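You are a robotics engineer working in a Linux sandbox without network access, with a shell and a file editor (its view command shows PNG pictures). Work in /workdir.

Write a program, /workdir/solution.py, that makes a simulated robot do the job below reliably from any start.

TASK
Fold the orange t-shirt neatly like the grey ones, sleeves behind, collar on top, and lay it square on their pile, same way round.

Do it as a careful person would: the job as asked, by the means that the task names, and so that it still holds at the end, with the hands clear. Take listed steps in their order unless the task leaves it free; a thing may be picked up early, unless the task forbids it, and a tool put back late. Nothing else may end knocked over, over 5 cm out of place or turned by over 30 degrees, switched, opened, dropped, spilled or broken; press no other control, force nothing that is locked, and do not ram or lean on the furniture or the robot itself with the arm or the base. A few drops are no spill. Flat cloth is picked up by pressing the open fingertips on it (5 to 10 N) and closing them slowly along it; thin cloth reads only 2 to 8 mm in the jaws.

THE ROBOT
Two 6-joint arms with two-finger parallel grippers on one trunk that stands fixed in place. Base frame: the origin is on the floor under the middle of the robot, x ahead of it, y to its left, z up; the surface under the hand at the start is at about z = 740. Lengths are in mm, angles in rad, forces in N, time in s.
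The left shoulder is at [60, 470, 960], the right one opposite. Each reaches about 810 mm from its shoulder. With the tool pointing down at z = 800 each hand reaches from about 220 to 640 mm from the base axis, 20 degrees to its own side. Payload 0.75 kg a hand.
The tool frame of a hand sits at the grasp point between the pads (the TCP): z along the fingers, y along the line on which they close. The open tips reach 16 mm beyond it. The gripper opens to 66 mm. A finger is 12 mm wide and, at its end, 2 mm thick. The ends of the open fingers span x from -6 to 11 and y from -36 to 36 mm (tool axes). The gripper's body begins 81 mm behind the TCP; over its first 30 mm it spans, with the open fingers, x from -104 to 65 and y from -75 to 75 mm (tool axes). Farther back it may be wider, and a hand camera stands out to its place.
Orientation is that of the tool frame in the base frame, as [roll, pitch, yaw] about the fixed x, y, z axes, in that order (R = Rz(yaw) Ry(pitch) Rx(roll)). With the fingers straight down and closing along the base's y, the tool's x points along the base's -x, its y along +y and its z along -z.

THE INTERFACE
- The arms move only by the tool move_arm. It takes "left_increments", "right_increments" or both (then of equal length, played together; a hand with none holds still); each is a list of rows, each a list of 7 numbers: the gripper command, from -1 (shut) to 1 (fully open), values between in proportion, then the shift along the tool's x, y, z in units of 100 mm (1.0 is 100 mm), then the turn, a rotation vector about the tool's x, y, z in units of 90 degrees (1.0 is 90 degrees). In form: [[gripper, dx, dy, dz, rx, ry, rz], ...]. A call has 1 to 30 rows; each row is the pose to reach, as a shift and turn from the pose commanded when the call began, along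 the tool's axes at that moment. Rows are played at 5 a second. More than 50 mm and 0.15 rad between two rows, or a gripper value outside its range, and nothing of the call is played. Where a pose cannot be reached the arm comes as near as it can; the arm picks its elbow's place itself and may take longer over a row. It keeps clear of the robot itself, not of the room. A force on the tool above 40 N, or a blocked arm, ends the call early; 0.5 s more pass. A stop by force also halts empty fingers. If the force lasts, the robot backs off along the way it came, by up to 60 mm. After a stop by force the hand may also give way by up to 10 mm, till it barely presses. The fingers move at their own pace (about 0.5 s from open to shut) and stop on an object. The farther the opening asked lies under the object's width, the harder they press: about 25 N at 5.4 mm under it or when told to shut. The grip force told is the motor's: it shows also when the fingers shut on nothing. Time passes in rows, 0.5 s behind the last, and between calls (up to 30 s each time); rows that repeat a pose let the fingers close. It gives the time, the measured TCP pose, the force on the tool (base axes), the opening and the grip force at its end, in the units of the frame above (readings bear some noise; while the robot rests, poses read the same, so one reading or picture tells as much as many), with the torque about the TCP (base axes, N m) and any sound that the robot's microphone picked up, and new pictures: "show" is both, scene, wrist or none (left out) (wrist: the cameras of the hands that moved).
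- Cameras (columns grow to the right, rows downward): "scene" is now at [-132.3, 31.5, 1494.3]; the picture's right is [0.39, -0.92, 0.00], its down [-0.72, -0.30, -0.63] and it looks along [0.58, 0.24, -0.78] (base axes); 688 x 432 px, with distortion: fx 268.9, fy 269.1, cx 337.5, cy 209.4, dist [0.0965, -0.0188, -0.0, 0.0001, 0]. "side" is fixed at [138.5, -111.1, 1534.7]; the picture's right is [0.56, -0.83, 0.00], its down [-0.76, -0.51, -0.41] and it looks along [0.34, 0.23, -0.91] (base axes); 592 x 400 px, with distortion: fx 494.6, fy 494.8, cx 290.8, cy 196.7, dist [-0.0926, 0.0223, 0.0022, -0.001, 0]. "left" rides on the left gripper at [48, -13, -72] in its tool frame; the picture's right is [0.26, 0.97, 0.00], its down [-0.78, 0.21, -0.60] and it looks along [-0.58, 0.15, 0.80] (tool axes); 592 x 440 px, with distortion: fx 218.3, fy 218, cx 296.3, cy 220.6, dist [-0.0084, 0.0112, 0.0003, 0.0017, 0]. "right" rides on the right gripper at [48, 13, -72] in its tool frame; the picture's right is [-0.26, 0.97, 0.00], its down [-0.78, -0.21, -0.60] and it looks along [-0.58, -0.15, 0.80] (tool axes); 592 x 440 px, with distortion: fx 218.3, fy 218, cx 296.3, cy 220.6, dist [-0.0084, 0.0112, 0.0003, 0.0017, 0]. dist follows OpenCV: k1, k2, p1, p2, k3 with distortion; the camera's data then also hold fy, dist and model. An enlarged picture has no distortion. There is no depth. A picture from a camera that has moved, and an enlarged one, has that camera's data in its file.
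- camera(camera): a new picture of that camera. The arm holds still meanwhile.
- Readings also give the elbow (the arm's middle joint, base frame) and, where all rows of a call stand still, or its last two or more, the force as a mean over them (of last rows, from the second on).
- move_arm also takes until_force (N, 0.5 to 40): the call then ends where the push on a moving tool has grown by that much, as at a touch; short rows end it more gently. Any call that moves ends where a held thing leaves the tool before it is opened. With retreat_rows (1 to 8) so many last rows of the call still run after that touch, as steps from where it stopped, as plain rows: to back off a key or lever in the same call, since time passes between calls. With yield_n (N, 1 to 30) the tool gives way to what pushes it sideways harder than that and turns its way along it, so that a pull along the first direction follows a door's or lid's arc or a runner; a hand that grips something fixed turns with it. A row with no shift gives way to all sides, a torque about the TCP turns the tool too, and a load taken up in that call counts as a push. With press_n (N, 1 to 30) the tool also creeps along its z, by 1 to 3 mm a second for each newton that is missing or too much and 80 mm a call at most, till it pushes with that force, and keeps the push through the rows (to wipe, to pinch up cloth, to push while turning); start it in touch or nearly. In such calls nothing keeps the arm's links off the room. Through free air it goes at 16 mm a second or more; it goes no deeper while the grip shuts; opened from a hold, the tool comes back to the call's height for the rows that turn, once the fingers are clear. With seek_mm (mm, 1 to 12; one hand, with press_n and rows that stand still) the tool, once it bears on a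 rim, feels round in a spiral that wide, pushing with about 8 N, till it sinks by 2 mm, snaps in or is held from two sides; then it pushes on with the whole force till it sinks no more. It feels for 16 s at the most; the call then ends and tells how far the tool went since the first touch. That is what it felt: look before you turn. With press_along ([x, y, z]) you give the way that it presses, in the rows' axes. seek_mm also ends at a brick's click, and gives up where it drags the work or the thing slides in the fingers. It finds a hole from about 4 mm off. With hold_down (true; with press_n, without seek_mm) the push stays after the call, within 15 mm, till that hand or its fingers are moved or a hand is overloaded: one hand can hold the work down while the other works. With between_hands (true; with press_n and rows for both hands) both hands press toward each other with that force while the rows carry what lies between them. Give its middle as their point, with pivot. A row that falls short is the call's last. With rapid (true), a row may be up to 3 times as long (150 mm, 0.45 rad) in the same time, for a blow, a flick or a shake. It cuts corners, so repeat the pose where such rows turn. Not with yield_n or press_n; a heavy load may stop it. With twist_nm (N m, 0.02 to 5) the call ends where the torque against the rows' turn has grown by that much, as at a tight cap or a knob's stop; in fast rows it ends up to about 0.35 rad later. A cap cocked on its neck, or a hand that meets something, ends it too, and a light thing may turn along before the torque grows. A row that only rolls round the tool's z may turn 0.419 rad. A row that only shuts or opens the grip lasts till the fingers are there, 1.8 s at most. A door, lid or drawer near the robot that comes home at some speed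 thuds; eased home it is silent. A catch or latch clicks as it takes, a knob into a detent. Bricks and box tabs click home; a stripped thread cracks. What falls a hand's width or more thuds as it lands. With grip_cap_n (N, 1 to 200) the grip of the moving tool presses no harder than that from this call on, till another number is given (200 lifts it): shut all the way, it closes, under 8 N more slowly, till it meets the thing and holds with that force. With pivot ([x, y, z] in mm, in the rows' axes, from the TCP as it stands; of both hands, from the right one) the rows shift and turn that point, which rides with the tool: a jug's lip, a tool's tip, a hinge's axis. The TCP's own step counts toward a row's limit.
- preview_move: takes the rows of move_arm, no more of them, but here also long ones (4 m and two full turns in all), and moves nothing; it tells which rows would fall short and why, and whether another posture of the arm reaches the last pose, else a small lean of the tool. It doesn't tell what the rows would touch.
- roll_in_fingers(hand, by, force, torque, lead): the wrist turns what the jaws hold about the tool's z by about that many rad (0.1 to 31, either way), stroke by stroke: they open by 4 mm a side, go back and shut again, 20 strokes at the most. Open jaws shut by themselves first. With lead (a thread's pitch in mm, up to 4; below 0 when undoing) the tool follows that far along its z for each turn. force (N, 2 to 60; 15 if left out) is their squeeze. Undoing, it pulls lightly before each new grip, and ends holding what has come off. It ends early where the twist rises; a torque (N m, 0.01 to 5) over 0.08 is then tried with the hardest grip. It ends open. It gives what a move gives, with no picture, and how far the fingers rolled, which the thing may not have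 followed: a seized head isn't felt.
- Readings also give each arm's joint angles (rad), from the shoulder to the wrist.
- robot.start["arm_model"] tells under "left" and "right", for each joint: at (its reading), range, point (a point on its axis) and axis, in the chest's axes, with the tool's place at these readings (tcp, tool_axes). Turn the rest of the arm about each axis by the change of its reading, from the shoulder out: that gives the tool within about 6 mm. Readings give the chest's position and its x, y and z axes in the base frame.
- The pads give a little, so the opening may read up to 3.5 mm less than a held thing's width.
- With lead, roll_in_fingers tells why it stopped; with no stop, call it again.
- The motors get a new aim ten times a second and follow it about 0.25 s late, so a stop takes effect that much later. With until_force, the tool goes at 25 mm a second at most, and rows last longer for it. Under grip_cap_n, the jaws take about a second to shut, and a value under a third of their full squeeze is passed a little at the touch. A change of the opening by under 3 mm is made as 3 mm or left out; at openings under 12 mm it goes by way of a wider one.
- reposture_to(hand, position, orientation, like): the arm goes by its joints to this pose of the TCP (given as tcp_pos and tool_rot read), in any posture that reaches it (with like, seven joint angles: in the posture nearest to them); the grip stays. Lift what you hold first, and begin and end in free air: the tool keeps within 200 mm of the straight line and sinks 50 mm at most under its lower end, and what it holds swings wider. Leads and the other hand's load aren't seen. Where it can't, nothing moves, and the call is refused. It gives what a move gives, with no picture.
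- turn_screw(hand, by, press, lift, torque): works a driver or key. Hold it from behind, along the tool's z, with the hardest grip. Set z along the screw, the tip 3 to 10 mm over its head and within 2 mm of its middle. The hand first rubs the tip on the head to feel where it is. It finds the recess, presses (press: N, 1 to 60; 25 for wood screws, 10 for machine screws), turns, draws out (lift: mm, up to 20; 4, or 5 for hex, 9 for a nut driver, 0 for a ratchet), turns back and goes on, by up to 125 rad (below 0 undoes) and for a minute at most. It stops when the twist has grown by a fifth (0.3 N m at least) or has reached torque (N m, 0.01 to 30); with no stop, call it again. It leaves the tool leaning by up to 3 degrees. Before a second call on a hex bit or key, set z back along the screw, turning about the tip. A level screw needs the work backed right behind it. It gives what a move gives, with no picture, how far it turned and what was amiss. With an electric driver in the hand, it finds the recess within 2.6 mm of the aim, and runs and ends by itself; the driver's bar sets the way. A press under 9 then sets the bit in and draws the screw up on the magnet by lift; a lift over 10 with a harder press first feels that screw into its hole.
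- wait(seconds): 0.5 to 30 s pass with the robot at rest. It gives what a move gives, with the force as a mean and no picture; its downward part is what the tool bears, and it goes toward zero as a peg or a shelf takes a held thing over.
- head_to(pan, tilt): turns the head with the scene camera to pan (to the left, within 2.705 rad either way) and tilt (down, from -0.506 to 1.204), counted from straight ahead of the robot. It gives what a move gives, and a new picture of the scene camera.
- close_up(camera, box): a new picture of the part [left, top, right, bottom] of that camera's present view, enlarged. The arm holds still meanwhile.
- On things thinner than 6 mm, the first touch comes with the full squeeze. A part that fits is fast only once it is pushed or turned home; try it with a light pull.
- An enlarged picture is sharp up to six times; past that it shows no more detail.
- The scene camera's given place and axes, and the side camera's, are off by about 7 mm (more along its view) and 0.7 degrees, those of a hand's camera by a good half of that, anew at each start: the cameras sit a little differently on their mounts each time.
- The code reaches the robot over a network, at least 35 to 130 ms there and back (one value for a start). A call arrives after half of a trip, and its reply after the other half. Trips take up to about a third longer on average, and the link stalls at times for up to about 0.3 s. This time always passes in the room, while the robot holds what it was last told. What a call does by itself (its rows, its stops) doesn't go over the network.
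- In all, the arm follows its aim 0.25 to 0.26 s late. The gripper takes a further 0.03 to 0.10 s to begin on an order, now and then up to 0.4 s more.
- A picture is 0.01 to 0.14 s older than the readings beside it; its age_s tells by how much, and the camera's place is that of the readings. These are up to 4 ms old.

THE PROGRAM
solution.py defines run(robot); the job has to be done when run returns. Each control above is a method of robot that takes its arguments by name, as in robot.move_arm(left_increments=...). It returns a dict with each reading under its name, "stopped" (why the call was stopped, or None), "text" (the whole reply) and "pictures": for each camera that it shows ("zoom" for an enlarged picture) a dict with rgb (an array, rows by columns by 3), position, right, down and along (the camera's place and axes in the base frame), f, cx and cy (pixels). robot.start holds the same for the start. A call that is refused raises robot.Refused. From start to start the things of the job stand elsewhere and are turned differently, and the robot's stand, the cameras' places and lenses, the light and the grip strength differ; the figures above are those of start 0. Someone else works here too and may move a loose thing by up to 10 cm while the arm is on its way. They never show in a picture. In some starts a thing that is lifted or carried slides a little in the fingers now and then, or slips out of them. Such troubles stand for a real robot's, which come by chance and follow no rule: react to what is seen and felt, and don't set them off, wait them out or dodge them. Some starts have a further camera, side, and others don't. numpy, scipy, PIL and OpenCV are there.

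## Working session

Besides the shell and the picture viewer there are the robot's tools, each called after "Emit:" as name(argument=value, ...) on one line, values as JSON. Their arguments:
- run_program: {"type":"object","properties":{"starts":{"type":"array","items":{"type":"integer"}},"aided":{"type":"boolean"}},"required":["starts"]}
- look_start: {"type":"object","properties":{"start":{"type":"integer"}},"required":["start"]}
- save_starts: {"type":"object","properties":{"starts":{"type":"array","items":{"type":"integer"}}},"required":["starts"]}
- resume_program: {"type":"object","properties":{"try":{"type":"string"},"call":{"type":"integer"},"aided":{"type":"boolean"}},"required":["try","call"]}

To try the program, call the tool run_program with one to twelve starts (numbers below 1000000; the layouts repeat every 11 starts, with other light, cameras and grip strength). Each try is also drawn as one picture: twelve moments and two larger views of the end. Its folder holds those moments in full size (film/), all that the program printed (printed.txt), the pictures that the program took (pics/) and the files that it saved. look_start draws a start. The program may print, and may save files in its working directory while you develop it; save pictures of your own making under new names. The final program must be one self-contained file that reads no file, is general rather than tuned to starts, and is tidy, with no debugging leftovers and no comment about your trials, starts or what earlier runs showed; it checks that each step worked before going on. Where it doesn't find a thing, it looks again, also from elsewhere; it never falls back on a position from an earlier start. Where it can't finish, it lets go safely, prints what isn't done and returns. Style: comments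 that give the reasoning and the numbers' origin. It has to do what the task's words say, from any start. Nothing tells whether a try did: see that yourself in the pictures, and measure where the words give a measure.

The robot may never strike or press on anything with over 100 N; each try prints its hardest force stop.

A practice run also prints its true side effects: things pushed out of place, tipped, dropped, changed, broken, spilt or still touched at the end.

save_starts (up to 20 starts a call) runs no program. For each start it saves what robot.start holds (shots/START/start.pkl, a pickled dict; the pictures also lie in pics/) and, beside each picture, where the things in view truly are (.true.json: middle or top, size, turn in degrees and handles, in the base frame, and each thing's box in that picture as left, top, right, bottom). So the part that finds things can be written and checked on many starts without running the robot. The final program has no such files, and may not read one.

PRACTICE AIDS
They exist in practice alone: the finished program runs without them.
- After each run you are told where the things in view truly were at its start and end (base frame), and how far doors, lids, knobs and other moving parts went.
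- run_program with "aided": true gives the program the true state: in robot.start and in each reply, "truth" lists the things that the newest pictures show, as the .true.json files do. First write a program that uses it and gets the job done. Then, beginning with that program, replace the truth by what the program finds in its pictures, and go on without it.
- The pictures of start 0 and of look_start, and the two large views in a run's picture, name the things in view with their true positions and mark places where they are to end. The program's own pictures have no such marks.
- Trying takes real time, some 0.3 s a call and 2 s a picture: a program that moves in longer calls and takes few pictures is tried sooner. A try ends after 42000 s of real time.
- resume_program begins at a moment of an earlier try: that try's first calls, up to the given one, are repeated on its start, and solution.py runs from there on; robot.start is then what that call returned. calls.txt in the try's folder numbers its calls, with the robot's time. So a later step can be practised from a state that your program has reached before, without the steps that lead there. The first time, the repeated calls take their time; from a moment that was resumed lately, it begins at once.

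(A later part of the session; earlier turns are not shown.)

View /workdir/tmp/o.png

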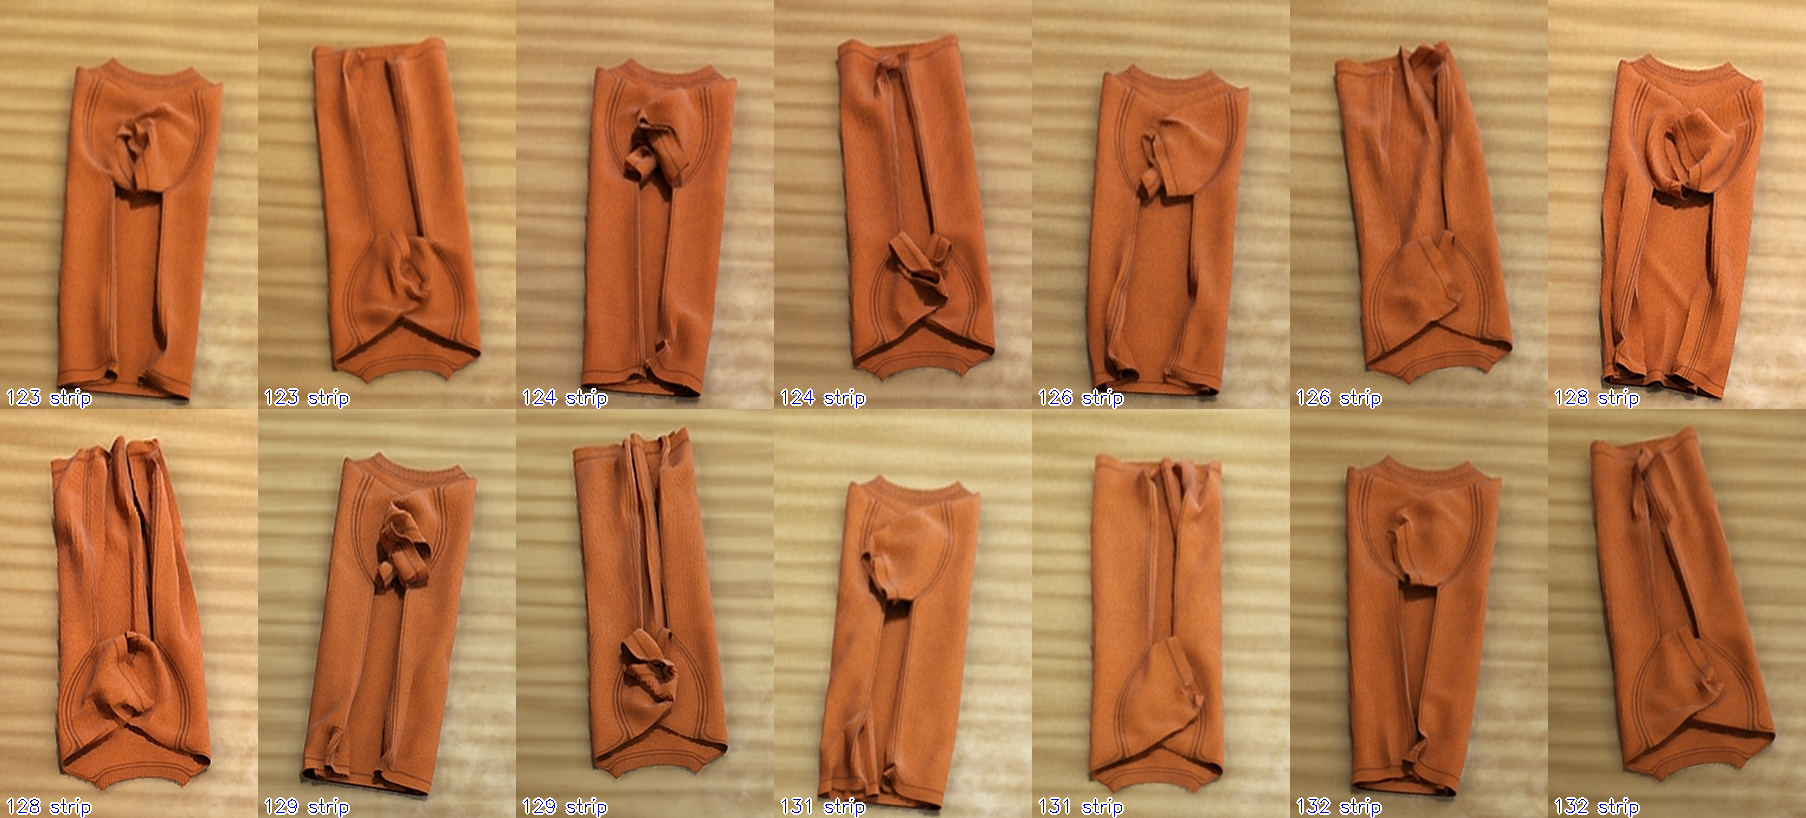

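View /workdir/tmp/o2.png

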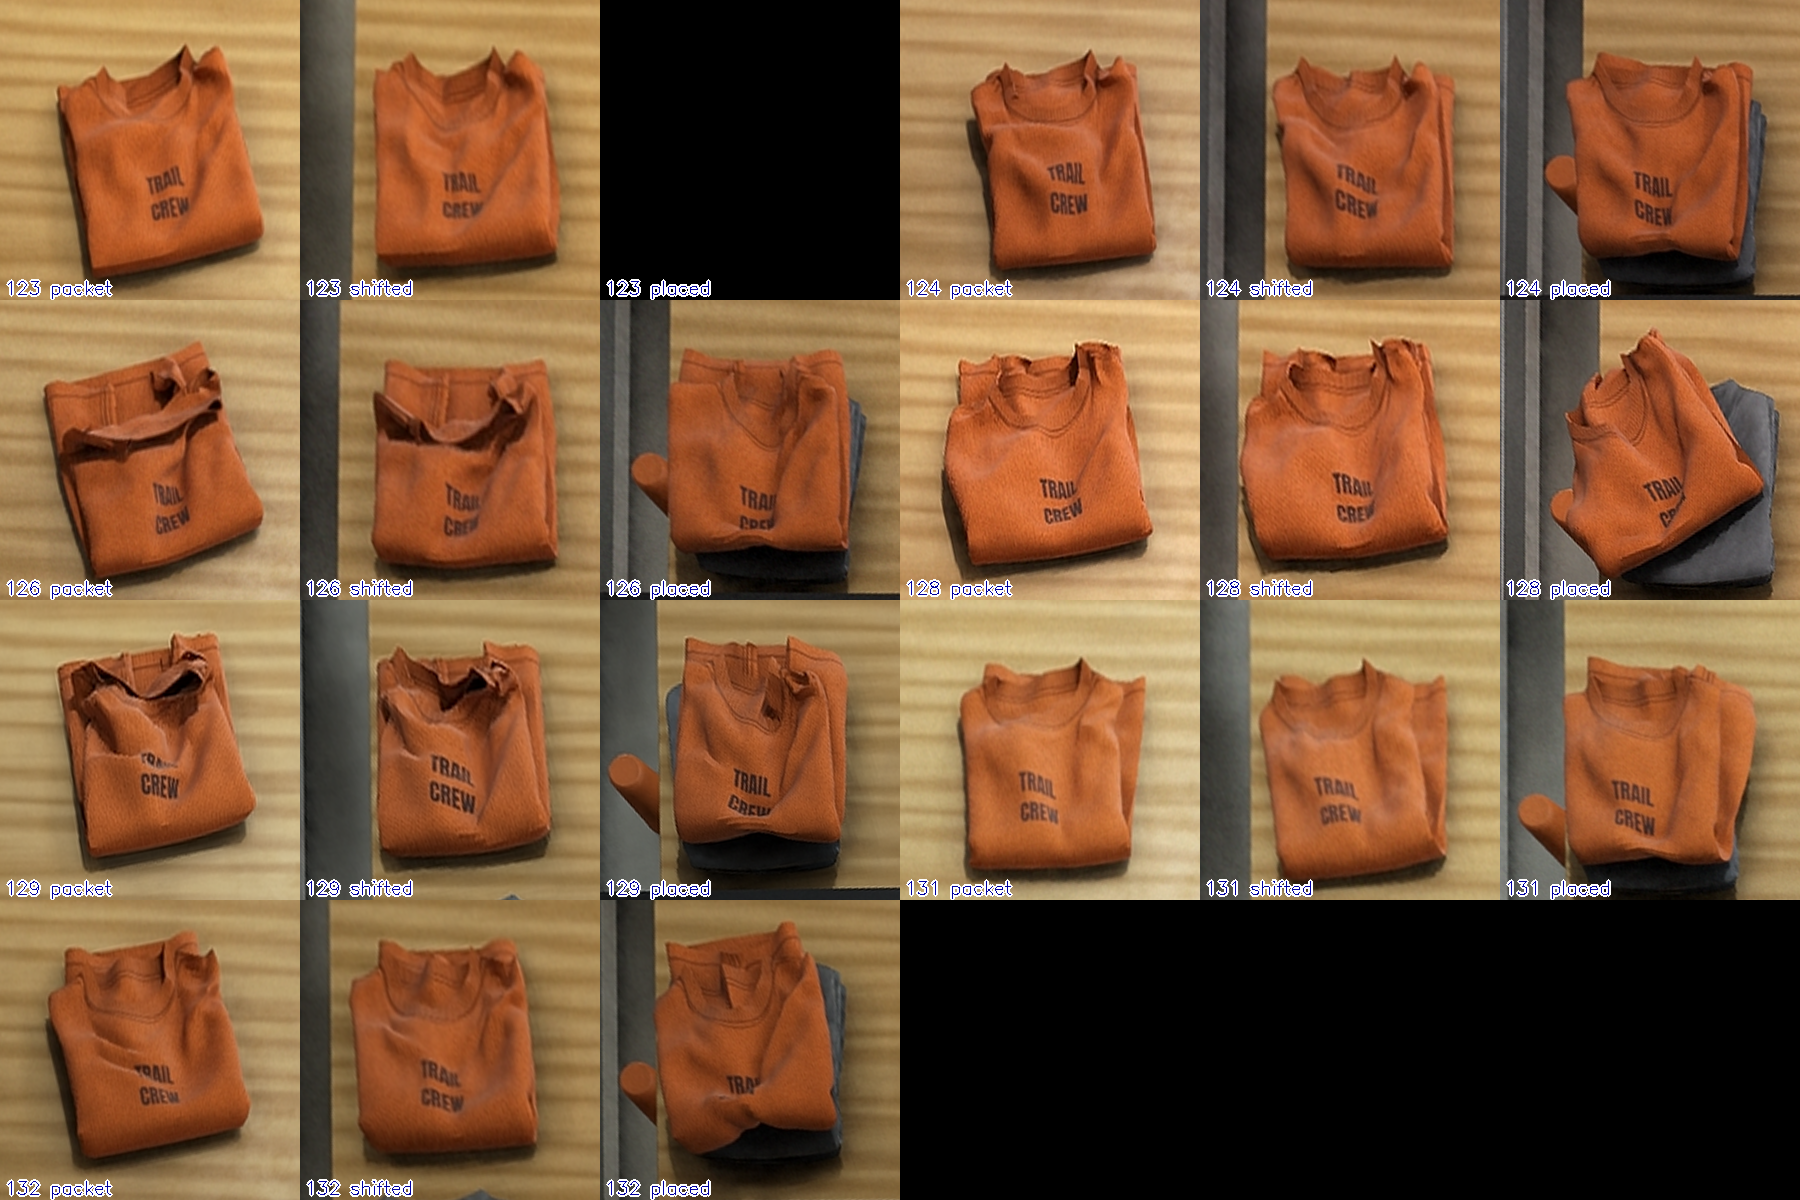

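```bash
cd /workdir && wc -l v5.py && sed -n 1,420p v5.py
```

```text
791 v5.py
import re
from collections import namedtuple

import cv2
import numpy as np
from scipy.spatial import cKDTree
from scipy.spatial.transform import Rotation as Rot

np.set_printoptions(precision=1, suppress=True, linewidth=200)  #DBG
_log = open('log.txt', 'w')  #DBG
V = {}  #DBG
def note(*a):  #DBG
    _log.write(' '.join(str(x) for x in a) + '\n'); _log.flush()  #DBG

SIDE = {'left': 1, 'right': -1}
SHOULDER = {'left': np.array([60., 470, 960]), 'right': np.array([60., -470, 960])}
TABLE = 741.
TIP = np.array([2.5, 0, 16.])
DOWN = Rot.from_euler('xyz', [np.pi, 0, np.pi])
PILE_LENGTH, PILE_WIDTH, PILE_HEIGHT = 229., 189., 42.
HALF_PATTERN = [(0, 166.5), (259, 166.5), (245, 203), (337, 260), (346, 253), (409, 138),
                (438, 66), (451, 54), (438, 30), (433, 0)]
LENGTH = 451.


class GiveUp(Exception):
    pass


class Interrupted(Exception):
    pass


def unit(heading):
    return np.array([np.cos(np.radians(heading)), np.sin(np.radians(heading)), 0.])


def up(z):
    return np.array([0., 0., z])


def flat(v):
    return np.array([v[0], v[1], 0.])


class Frame:
    def __init__(self, origin, heading):
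        self.origin, self.heading = np.array([origin[0], origin[1], TABLE]), heading
        self.u, self.v = unit(heading), unit(heading + 90)

    def __call__(self, u, v, z=0.):
        return self.origin + self.u * u + self.v * v + up(z)

    def local(self, points):
        d = np.asarray(points)[..., :2] - self.origin[:2]
        return np.stack([d @ self.u[:2], d @ self.v[:2]], -1)

    def __repr__(s): return f'F({s.origin[0]:.0f},{s.origin[1]:.0f},{s.heading:.1f})'  #DBG


def spin(degrees):
    return Rot.from_euler('z', degrees, degrees=True)


def tilted(turn, degrees, toward):
    return Rot.from_rotvec(unit(toward - 90) * np.radians(degrees)) * turn


def pointing(yaw, tilt=0., toward=0.):
    return tilted(spin(yaw) * DOWN, tilt, toward)


def blend(a, b, share):
    return Rot.from_rotvec((b * a.inv()).as_rotvec() * np.clip(share, 0, 1)) * a


def bearing(hand, point):
    d = np.asarray(point)[:2] - SHOULDER[hand][:2]
    return np.degrees(np.arctan2(d[1], d[0]))


def in_reach(hand, points, turn, toward=None, limit=586):
    points = np.atleast_2d(points)
    toward = bearing(hand, points[-1]) if toward is None else toward
    for degrees in range(62):
        leaning = tilted(turn, degrees, toward)
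        if np.linalg.norm(points - leaning.apply([0, 0, 216.]) - SHOULDER[hand], axis=1).max() <= limit:
            break
    if degrees > 50: note('STEEP', hand, degrees, points[-1])  #DBG
    return leaning


def lowest(turn, opening):
    return max(-turn.apply([x, y, 0])[2] for x in (-8.5, 8.5) for y in (-opening / 2, opening / 2))


# ---------------------------------------------------------------- seeing
AREA = (60, 900, -520, 740)


def project(pic, points):
    d = np.asarray(points, float) - np.asarray(pic['position'])
    depth = np.maximum(d @ np.asarray(pic['along']), 1e-3)
    x, y = (np.clip(d @ np.asarray(pic[axis]) / depth, -2, 2) for axis in ('right', 'down'))
    if pic.get('dist') is not None:
        k1, k2, p1, p2, k3 = pic['dist']
        r2 = x * x + y * y
        k = 1 + k1 * r2 + k2 * r2 ** 2 + k3 * r2 ** 3
        x, y = (x * k + 2 * p1 * x * y + p2 * (r2 + 2 * x * x),
                y * k + p1 * (r2 + 2 * y * y) + 2 * p2 * x * y)
    return np.stack([pic['f'] * x + pic['cx'], pic.get('fy', pic['f']) * y + pic['cy']], -1)


def top_view(pic, height, area=AREA):
    x, y = np.meshgrid(np.arange(*area[:2]), np.arange(*area[2:]), indexing='ij')
    at = project(pic, np.stack([x, y, np.full(x.shape, TABLE + height)], -1)).astype(np.float32)
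    view = cv2.remap(np.asarray(pic['rgb'], np.float32), at[..., 0], at[..., 1], cv2.INTER_LINEAR)
    return cv2.GaussianBlur(view, (0, 0), 1.0)


def square(n):
    return np.ones((n, n), np.uint8)


def is_orange(view):
    red, green = view[..., 0], view[..., 1]
    return cv2.morphologyEx(((red - green > 0.31 * red) & (red > 35)).astype(np.uint8), cv2.MORPH_OPEN, square(3))


def is_grey(view):
    warmth = (view[..., 0] - view[..., 2]) / np.maximum(view[..., 0], 10)
    table = warmth[340:740, 300:700]
    return warmth < 0.55 * np.percentile(table[table > 0.2], 20) if (table > 0.2).any() else warmth < 0.2


def pattern_points():
    corners = np.array(HALF_PATTERN + [(u, -v) for u, v in HALF_PATTERN[-2::-1]], float)
    points, normals = [], []
    for a, b in zip(corners, np.roll(corners, -1, 0)):
        length = np.linalg.norm(b - a)
        n = int(length)
        points.append(a + (b - a) * (np.arange(n)[:, None] + 0.5) / n)
        normals.append(np.tile([(b - a)[1] / length, -(b - a)[0] / length], (n, 1)))
    return np.vstack(points), np.vstack(normals)


PATTERN, NORMALS = pattern_points()
PATTERN_TREE = cKDTree(PATTERN)


def fit_pattern(outline, frame, side=0, with_scale=False):
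    scale = 1.
    for step in range(50):
        at = frame.local(outline) / scale
        at = at[at[:, 1] * side > -60]
        gap, nearest = PATTERN_TREE.query(at)
        n = NORMALS[nearest]
        weight = 1 / (1 + (gap / max(3, 40 * 0.85 ** step)) ** 2)
        columns = [n[:, 0], n[:, 1], at[:, 0] * n[:, 1] - at[:, 1] * n[:, 0]]
        if with_scale and step > 15:
            columns.append((at * n).sum(1))
        change = np.linalg.lstsq(np.stack(columns, 1) * weight[:, None],
                                 ((at - PATTERN[nearest]) * n).sum(1) * weight, rcond=None)[0]
        frame = Frame(frame(*change[:2]), frame.heading + np.degrees(change[2]))
        scale *= 1 + change[3:].sum()
    return frame, scale, (gap < 6).mean()


Box = namedtuple('Box', 'frame length width')
Box.__repr__ = lambda b: f'{b.frame} {b.length:.0f}x{b.width:.0f}'  #DBG


def fit_box(outline, heading):
    angle = cv2.minAreaRect(outline.astype(np.float32))[2]
    frame = Frame(outline.mean(0), heading + (angle - heading + 45) % 90 - 45)
    for _ in range(3):
        at = frame.local(outline)
        at -= (at.min(0) + at.max(0)) / 2
        inner = at[abs(at[:, 0]) < 0.75 * at[:, 0].max()]
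        slope = np.mean([np.polyfit(*inner[inner[:, 1] * s > 0].T, 1)[0] for s in (1, -1)])
        frame = Frame(frame.origin, frame.heading + np.degrees(slope))
    at = frame.local(outline)
    low, high = np.percentile(at, [1.5, 98.5], axis=0)
    middle = (low + high) / 2
    inner = at[abs(at[:, 0] - middle[0]) < 0.4 * (high - low)[0], 1]
    right, left = np.median(inner[inner < middle[1]]), np.median(inner[inner > middle[1]])
    return Box(Frame(frame(middle[0], (left + right) / 2), frame.heading), (high - low)[0], left - right)


def fit_pile(pic):
    grey = is_grey(top_view(pic, 20)).astype(np.float32) * 2 - 1
    length, width, rim = int(PILE_LENGTH), int(PILE_WIDTH), 30
    template = np.full((length + rim, width + rim), -3., np.float32)
    template[:length, rim:] = 1
    score = cv2.matchTemplate(grey, template, cv2.TM_CCORR) / np.abs(template).sum()
    i, j = np.unravel_index(np.argmax(score), score.shape)
    far, right = i + length, j + rim
    if score[i, j] < 0.72 or far + 35 > grey.shape[0] or right < 35:
        return None
    ys, xs = np.arange(right + 25, right + 165), np.arange(far - 170, far - 45)
    far_edge = far - 55 + is_grey(top_view(pic, 36))[far - 55:far + 35, ys].sum(0)
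    right_edge = right + 40 - is_grey(top_view(pic, 6))[xs, right - 35:right + 40].sum(1)
    corner = np.array(AREA[::2])
    frame = Frame(corner + [far_edge.mean(), ys.mean()], -np.degrees(np.polyfit(ys, far_edge, 1)[0]))
    across = frame.local(corner + [xs.mean(), right_edge.mean()])[1]
    return Frame(frame(13 - PILE_LENGTH / 2, across + 79), frame.heading)


class Eyes:
    def __init__(self, robot):
        self.robot = robot
        self.along = np.zeros(3)
        self.aside = np.zeros(3)
        self.sightings = []
        self.whole = robot.head_to(pan=0.2, tilt=0.95)['pictures']['scene']

    def picture(self):
        at = project(self.whole, [(x, y, TABLE) for x in (170, 800) for y in (-380, 620)])
        low = np.maximum(at.min(0), 0)
        high = np.minimum(at.max(0), self.whole['rgb'].shape[1::-1])
        r = self.robot.close_up(camera='scene', box=[int(a) for a in (*low, *high)])
        note('ZOOM')  #DBG
        for t in r.get('truth', []): note('TRUTH', t['name'][:11], {k: v for k, v in t.items() if k in ('centre', 'corners', 'top_z', 'yaw', 'neck', 'own_corners')})  #DBG
        return r['pictures']['zoom']

    def corrected(self, pic):
        return dict(pic, position=np.array(pic['position']) + self.along + self.aside)

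    def adjust(self):
        if self.sightings:
            self.aside = np.median(self.sightings, axis=0)

    def find(self, pic, height):
        self.raw, self.height = pic, height
        self.pic = self.corrected(pic)
        self.view = top_view(self.pic, height)
        orange = is_orange(self.view)
        contours = cv2.findContours(orange, cv2.RETR_EXTERNAL, cv2.CHAIN_APPROX_NONE)[0]
        if not contours:
            raise GiveUp('the orange shirt is not to be seen')
        contour = max(contours, key=cv2.contourArea)
        self.mask = cv2.drawContours(np.zeros_like(orange), [contour], -1, 1, -1)
        self.outline = contour[:, 0, ::-1] + np.array(AREA[::2], float)
        return self.outline

    def has_moved(self, pile=None):
        view = top_view(self.corrected(self.picture()), self.height)
        was_bare = ~is_grey(self.view) & (is_orange(self.view) == 0)
        bare = ~is_grey(view) & (is_orange(view) == 0) & (view[..., 0] > 0.5 * np.median(self.view[was_bare][:, 0]))
        was_covered = self.mask.copy()
        if pile:
            corners = [pile(u * 90, v * 80)[:2] - AREA[::2] for u, v in ((1, 1), (1, -1), (-1, -1), (-1, 1))]
            cv2.fillConvexPoly(was_covered, np.int32(corners)[:, ::-1].copy(), 1)
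        was_covered = cv2.erode(was_covered, square(13)) > 0
        was_bare = cv2.erode(was_bare.astype(np.uint8), square(13)) > 0
        changed = (bare & was_covered) | ((is_orange(view) > 0) & was_bare)
        n = cv2.morphologyEx(changed.astype(np.uint8), cv2.MORPH_OPEN, square(5)).sum()
        note('   changed', n)  #DBG
        return n > 1200

    def fingertip(self, expected):
        x, y = np.round(expected[:2]).astype(int)
        red = top_view(self.pic, expected[2] - TABLE, (x - 40, x + 60, y - 45, y + 45))[..., 0]
        black = (red < 0.22 * np.percentile(red, 80)).astype(np.uint8)
        count, labels, stats, _ = cv2.connectedComponentsWithStats(cv2.morphologyEx(black, cv2.MORPH_OPEN, square(5)))
        if count < 2 or stats[1:, cv2.CC_STAT_AREA].max() < 300:
            return expected
        points = np.argwhere(labels == 1 + np.argmax(stats[1:, cv2.CC_STAT_AREA]))
        end = points[points[:, 0] < points[:, 0].min() + 5].mean(0) + (x - 40, y - 45)
        return np.append(end, expected[2]) if np.linalg.norm(end - expected[:2]) < 35 else expected

    def offset(self, hand, point, height, guess, radius):
        pic = self.robot.camera(camera=hand)['pictures'][hand]
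        search = radius // 2
        x, y = np.round(point[:2] + guess[:2]).astype(int)
        view = top_view(pic, height, (x - radius, x + radius, y - radius, y + radius))
        red, green, blue = view.transpose(2, 0, 1)
        hue = (green - blue) / np.maximum(red - blue, 8)
        usable = (red > 0.42 * np.percentile(red, 92)) & (red - blue > 0.15 * red)
        usable = cv2.erode(usable.astype(np.uint8), square(3)) > 0
        if usable.sum() < 1500:
            return guess
        low, high = np.percentile(hue[usable], [6, 94])
        if high - low < 0.15:
            return guess
        seen = np.where(hue < low + 0.45 * min(high - low, 0.36), 1, -1).astype(np.float32) * usable
        i, j = np.round(point[:2]).astype(int) - AREA[::2]
        n = radius + search
        expected = np.pad(self.mask, n)[i:i + 2 * n, j:j + 2 * n].astype(np.float32) * 2 - 1
        score = cv2.matchTemplate(expected, seen, cv2.TM_CCORR)
        steps = np.arange(-search, search + 1)
        a, b = np.unravel_index(np.argmax(score - 6 * np.hypot(steps[:, None], steps)), score.shape)
        d = np.array([x - i - AREA[0] - steps[a], y - j - AREA[2] - steps[b], 0.])
        note('   offset', hand, d, round(0.5 + 0.5 * score[a, b] / usable.sum(), 3), usable.sum())  #DBG
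        return d if score[a, b] > 0.7 * usable.sum() else guess


# ---------------------------------------------------------------- moving
Way = namedtuple('Way', 'point turn opening rows', defaults=(None, None, None, 1))
PARKED = {'left': Way(np.array([330., 540, 1000]), DOWN, 66), 'right': Way(np.array([330., -440, 1000]), DOWN, 66)}


class Arms:
    def __init__(self, robot):
        self.robot, self.last = robot, robot.start
        self.aim = {hand: Way(*self.measured(hand), 66) for hand in SIDE}

    def measured(self, hand):
        turn = Rot.from_euler('xyz', self.last[hand + '_tool_rot'])
        return np.array(self.last[hand + '_tcp_pos'], float) + turn.apply(TIP), turn

    def push(self, hand):
        return (self.last.get(hand + '_mean force') or self.last[hand + '_wrist_force'])[2]

    def holds(self, hand):
        return self.last[hand + '_width'] > 0.4

    def rows(self, ways, step):
        rows = {hand: [self.aim[hand]] for hand in ways}
        for stage in zip(*ways.values()):
            legs, count = {}, max(way.rows for way in stage)
            for hand, way in zip(ways, stage):
                a = rows[hand][-1]
                b = Way(*(old if new is None else new for old, new in zip(a, way)))
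                b = b._replace(turn=in_reach(hand, b.point, b.turn, limit=590))
                legs[hand] = a, b
                travel = np.linalg.norm(b.point - a.point)
                count = max(count, int(np.ceil(travel / step)), int(np.ceil((b.turn * a.turn.inv()).magnitude() / 0.14)))
            for hand, (a, b) in legs.items():
                rows[hand] += [Way(a.point + (b.point - a.point) * share, blend(a.turn, b.turn, share),
                                   a.opening + (b.opening - a.opening) * share)
                               for share in np.arange(1, count + 1) / count]
        return {hand: poses[1:] for hand, poses in rows.items()}

    def move(self, ways, step=45, tag=''):
        rows = self.rows(ways, step)
        for _ in range(12):
            done = self.play({hand: poses[:30] for hand, poses in rows.items()}, tag)
            rows = self.rows({hand: poses[done:] for hand, poses in rows.items()}, 45)
            if not any(rows.values()):
                return
        raise Interrupted('an arm cannot follow its path')

    def play(self, rows, tag=''):
        increments = {}
        for hand, poses in rows.items():
            start = self.aim[hand]
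            back, tcp = start.turn.inv(), start.point - start.turn.apply(TIP)
            increments[hand + '_increments'] = [
                [float(np.clip(pose.opening / 33 - 1, -1, 1)),
                 *(back.apply(pose.point - pose.turn.apply(TIP) - tcp) / 100).tolist(),
                 *((back * pose.turn).as_rotvec() / (np.pi / 2)).tolist()] for pose in poses]
        self.last = self.robot.move_arm(**increments)
        L = self.last  #DBG
        for h in rows: p, R = self.measured(h); note(f"{tag:8s} t={L['t']:.1f} {h[0]} p={p} e={p-rows[h][-1].point} tilt={np.degrees(np.arccos(min(1,-R.apply([0,0,1])[2]))):.0f} F={np.array(L.get(h+'_mean force') or L[h+'_wrist_force'])} w={L[h+'_width']} ff={L[h+'_finger_force']}")  #DBG
        short = {hand: re.search(hand + r' hand out of reach.*?row (\d+)', self.last['text']) for hand in rows}
        if any(short.values()) or self.last['stopped']: note('CUT', L['stopped'], [l for l in L['text'].split('\n') if not l.startswith(('left_', 'right_', 'chest', 'head', 't:')) and 'joints allow' not in l][:6])  #DBG
        if self.last['stopped'] and not any(short.values()):
            for hand in SIDE:
                self.aim[hand] = Way(*self.measured(hand), rows[hand][0].opening if hand in rows else self.aim[hand].opening)
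            raise Interrupted(self.last['stopped'])
        done = min([len(poses)] + [int(match[1]) for match in short.values() if match])
        for hand, poses in rows.items():
            self.aim[hand] = Way(*self.measured(hand), poses[done - 1].opening) if short[hand] else poses[done - 1]
        return done

    def at(self, hand):
        return self.aim[hand].point

    def rise(self, hands):
        self.move({hand: [Way(self.at(hand) + up(35), rows=2),
                          Way(self.at(hand) + up(100) - 40 * unit(bearing(hand, self.at(hand))))] for hand in hands}, tag='rise')

    def park(self):
        away = {hand: [way] for hand, way in PARKED.items() if np.linalg.norm(self.at(hand) - way.point) > 30}
        if away:
            self.move(away, tag='park')

    def trim(self, hands, force, rounds=4):
        for _ in range(rounds):
            deeper = {hand: np.clip((force - self.push(hand)) / 1.4, -4, 5)
                      for hand in hands if abs(force - self.push(hand)) > 2.5}
            if not deeper:
                return
            self.move({hand: [Way(self.at(hand) - up(d)), Way(rows=2)] for hand, d in deeper.items()}, tag='trim')

    def press(self, points, force):
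        self.move({hand: [Way(point + up(7)), Way(point, rows=2), Way(rows=2)] for hand, point in points.items()}, tag='press')
        self.trim(points, force)

    def release(self, sweeps, opening=22, lift=1):
        ways = {}
        for hand, sweep in sweeps.items():
            point, back = self.at(hand) + up(lift), self.aim[hand].turn.apply([0, 0, -1.])
            ways[hand] = [Way(point, None, opening, 2), Way(point + sweep, rows=2),
                          Way(point + sweep + up(35) + 20 * back, rows=2), Way(point + sweep + up(90) + 70 * back)]
        self.move(ways, tag='release')

    def let_go(self):
        busy = [hand for hand in SIDE if self.at(hand)[2] < PARKED[hand].point[2] - 30]
        if busy:
            self.move({hand: [Way(self.at(hand) + up(6), None, max(30, self.aim[hand].opening), 3)] for hand in busy}, tag='letgo')
            self.rise(busy)


# ---------------------------------------------------------------- the job
Spot = namedtuple('Spot', 'point turn opening')
Grip = namedtuple('Grip', 'edge out turn depth')


def trailing(height, length, friction=0.6):
    lying = length / 2
    for _ in range(20):
        sag = friction * lying
        lying = (lying + length - np.sqrt(height ** 2 + 2 * sag * height)) / 2
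    return sag * np.arccosh(1 + height / sag) + lying


class Job:
    def __init__(self, robot):
```

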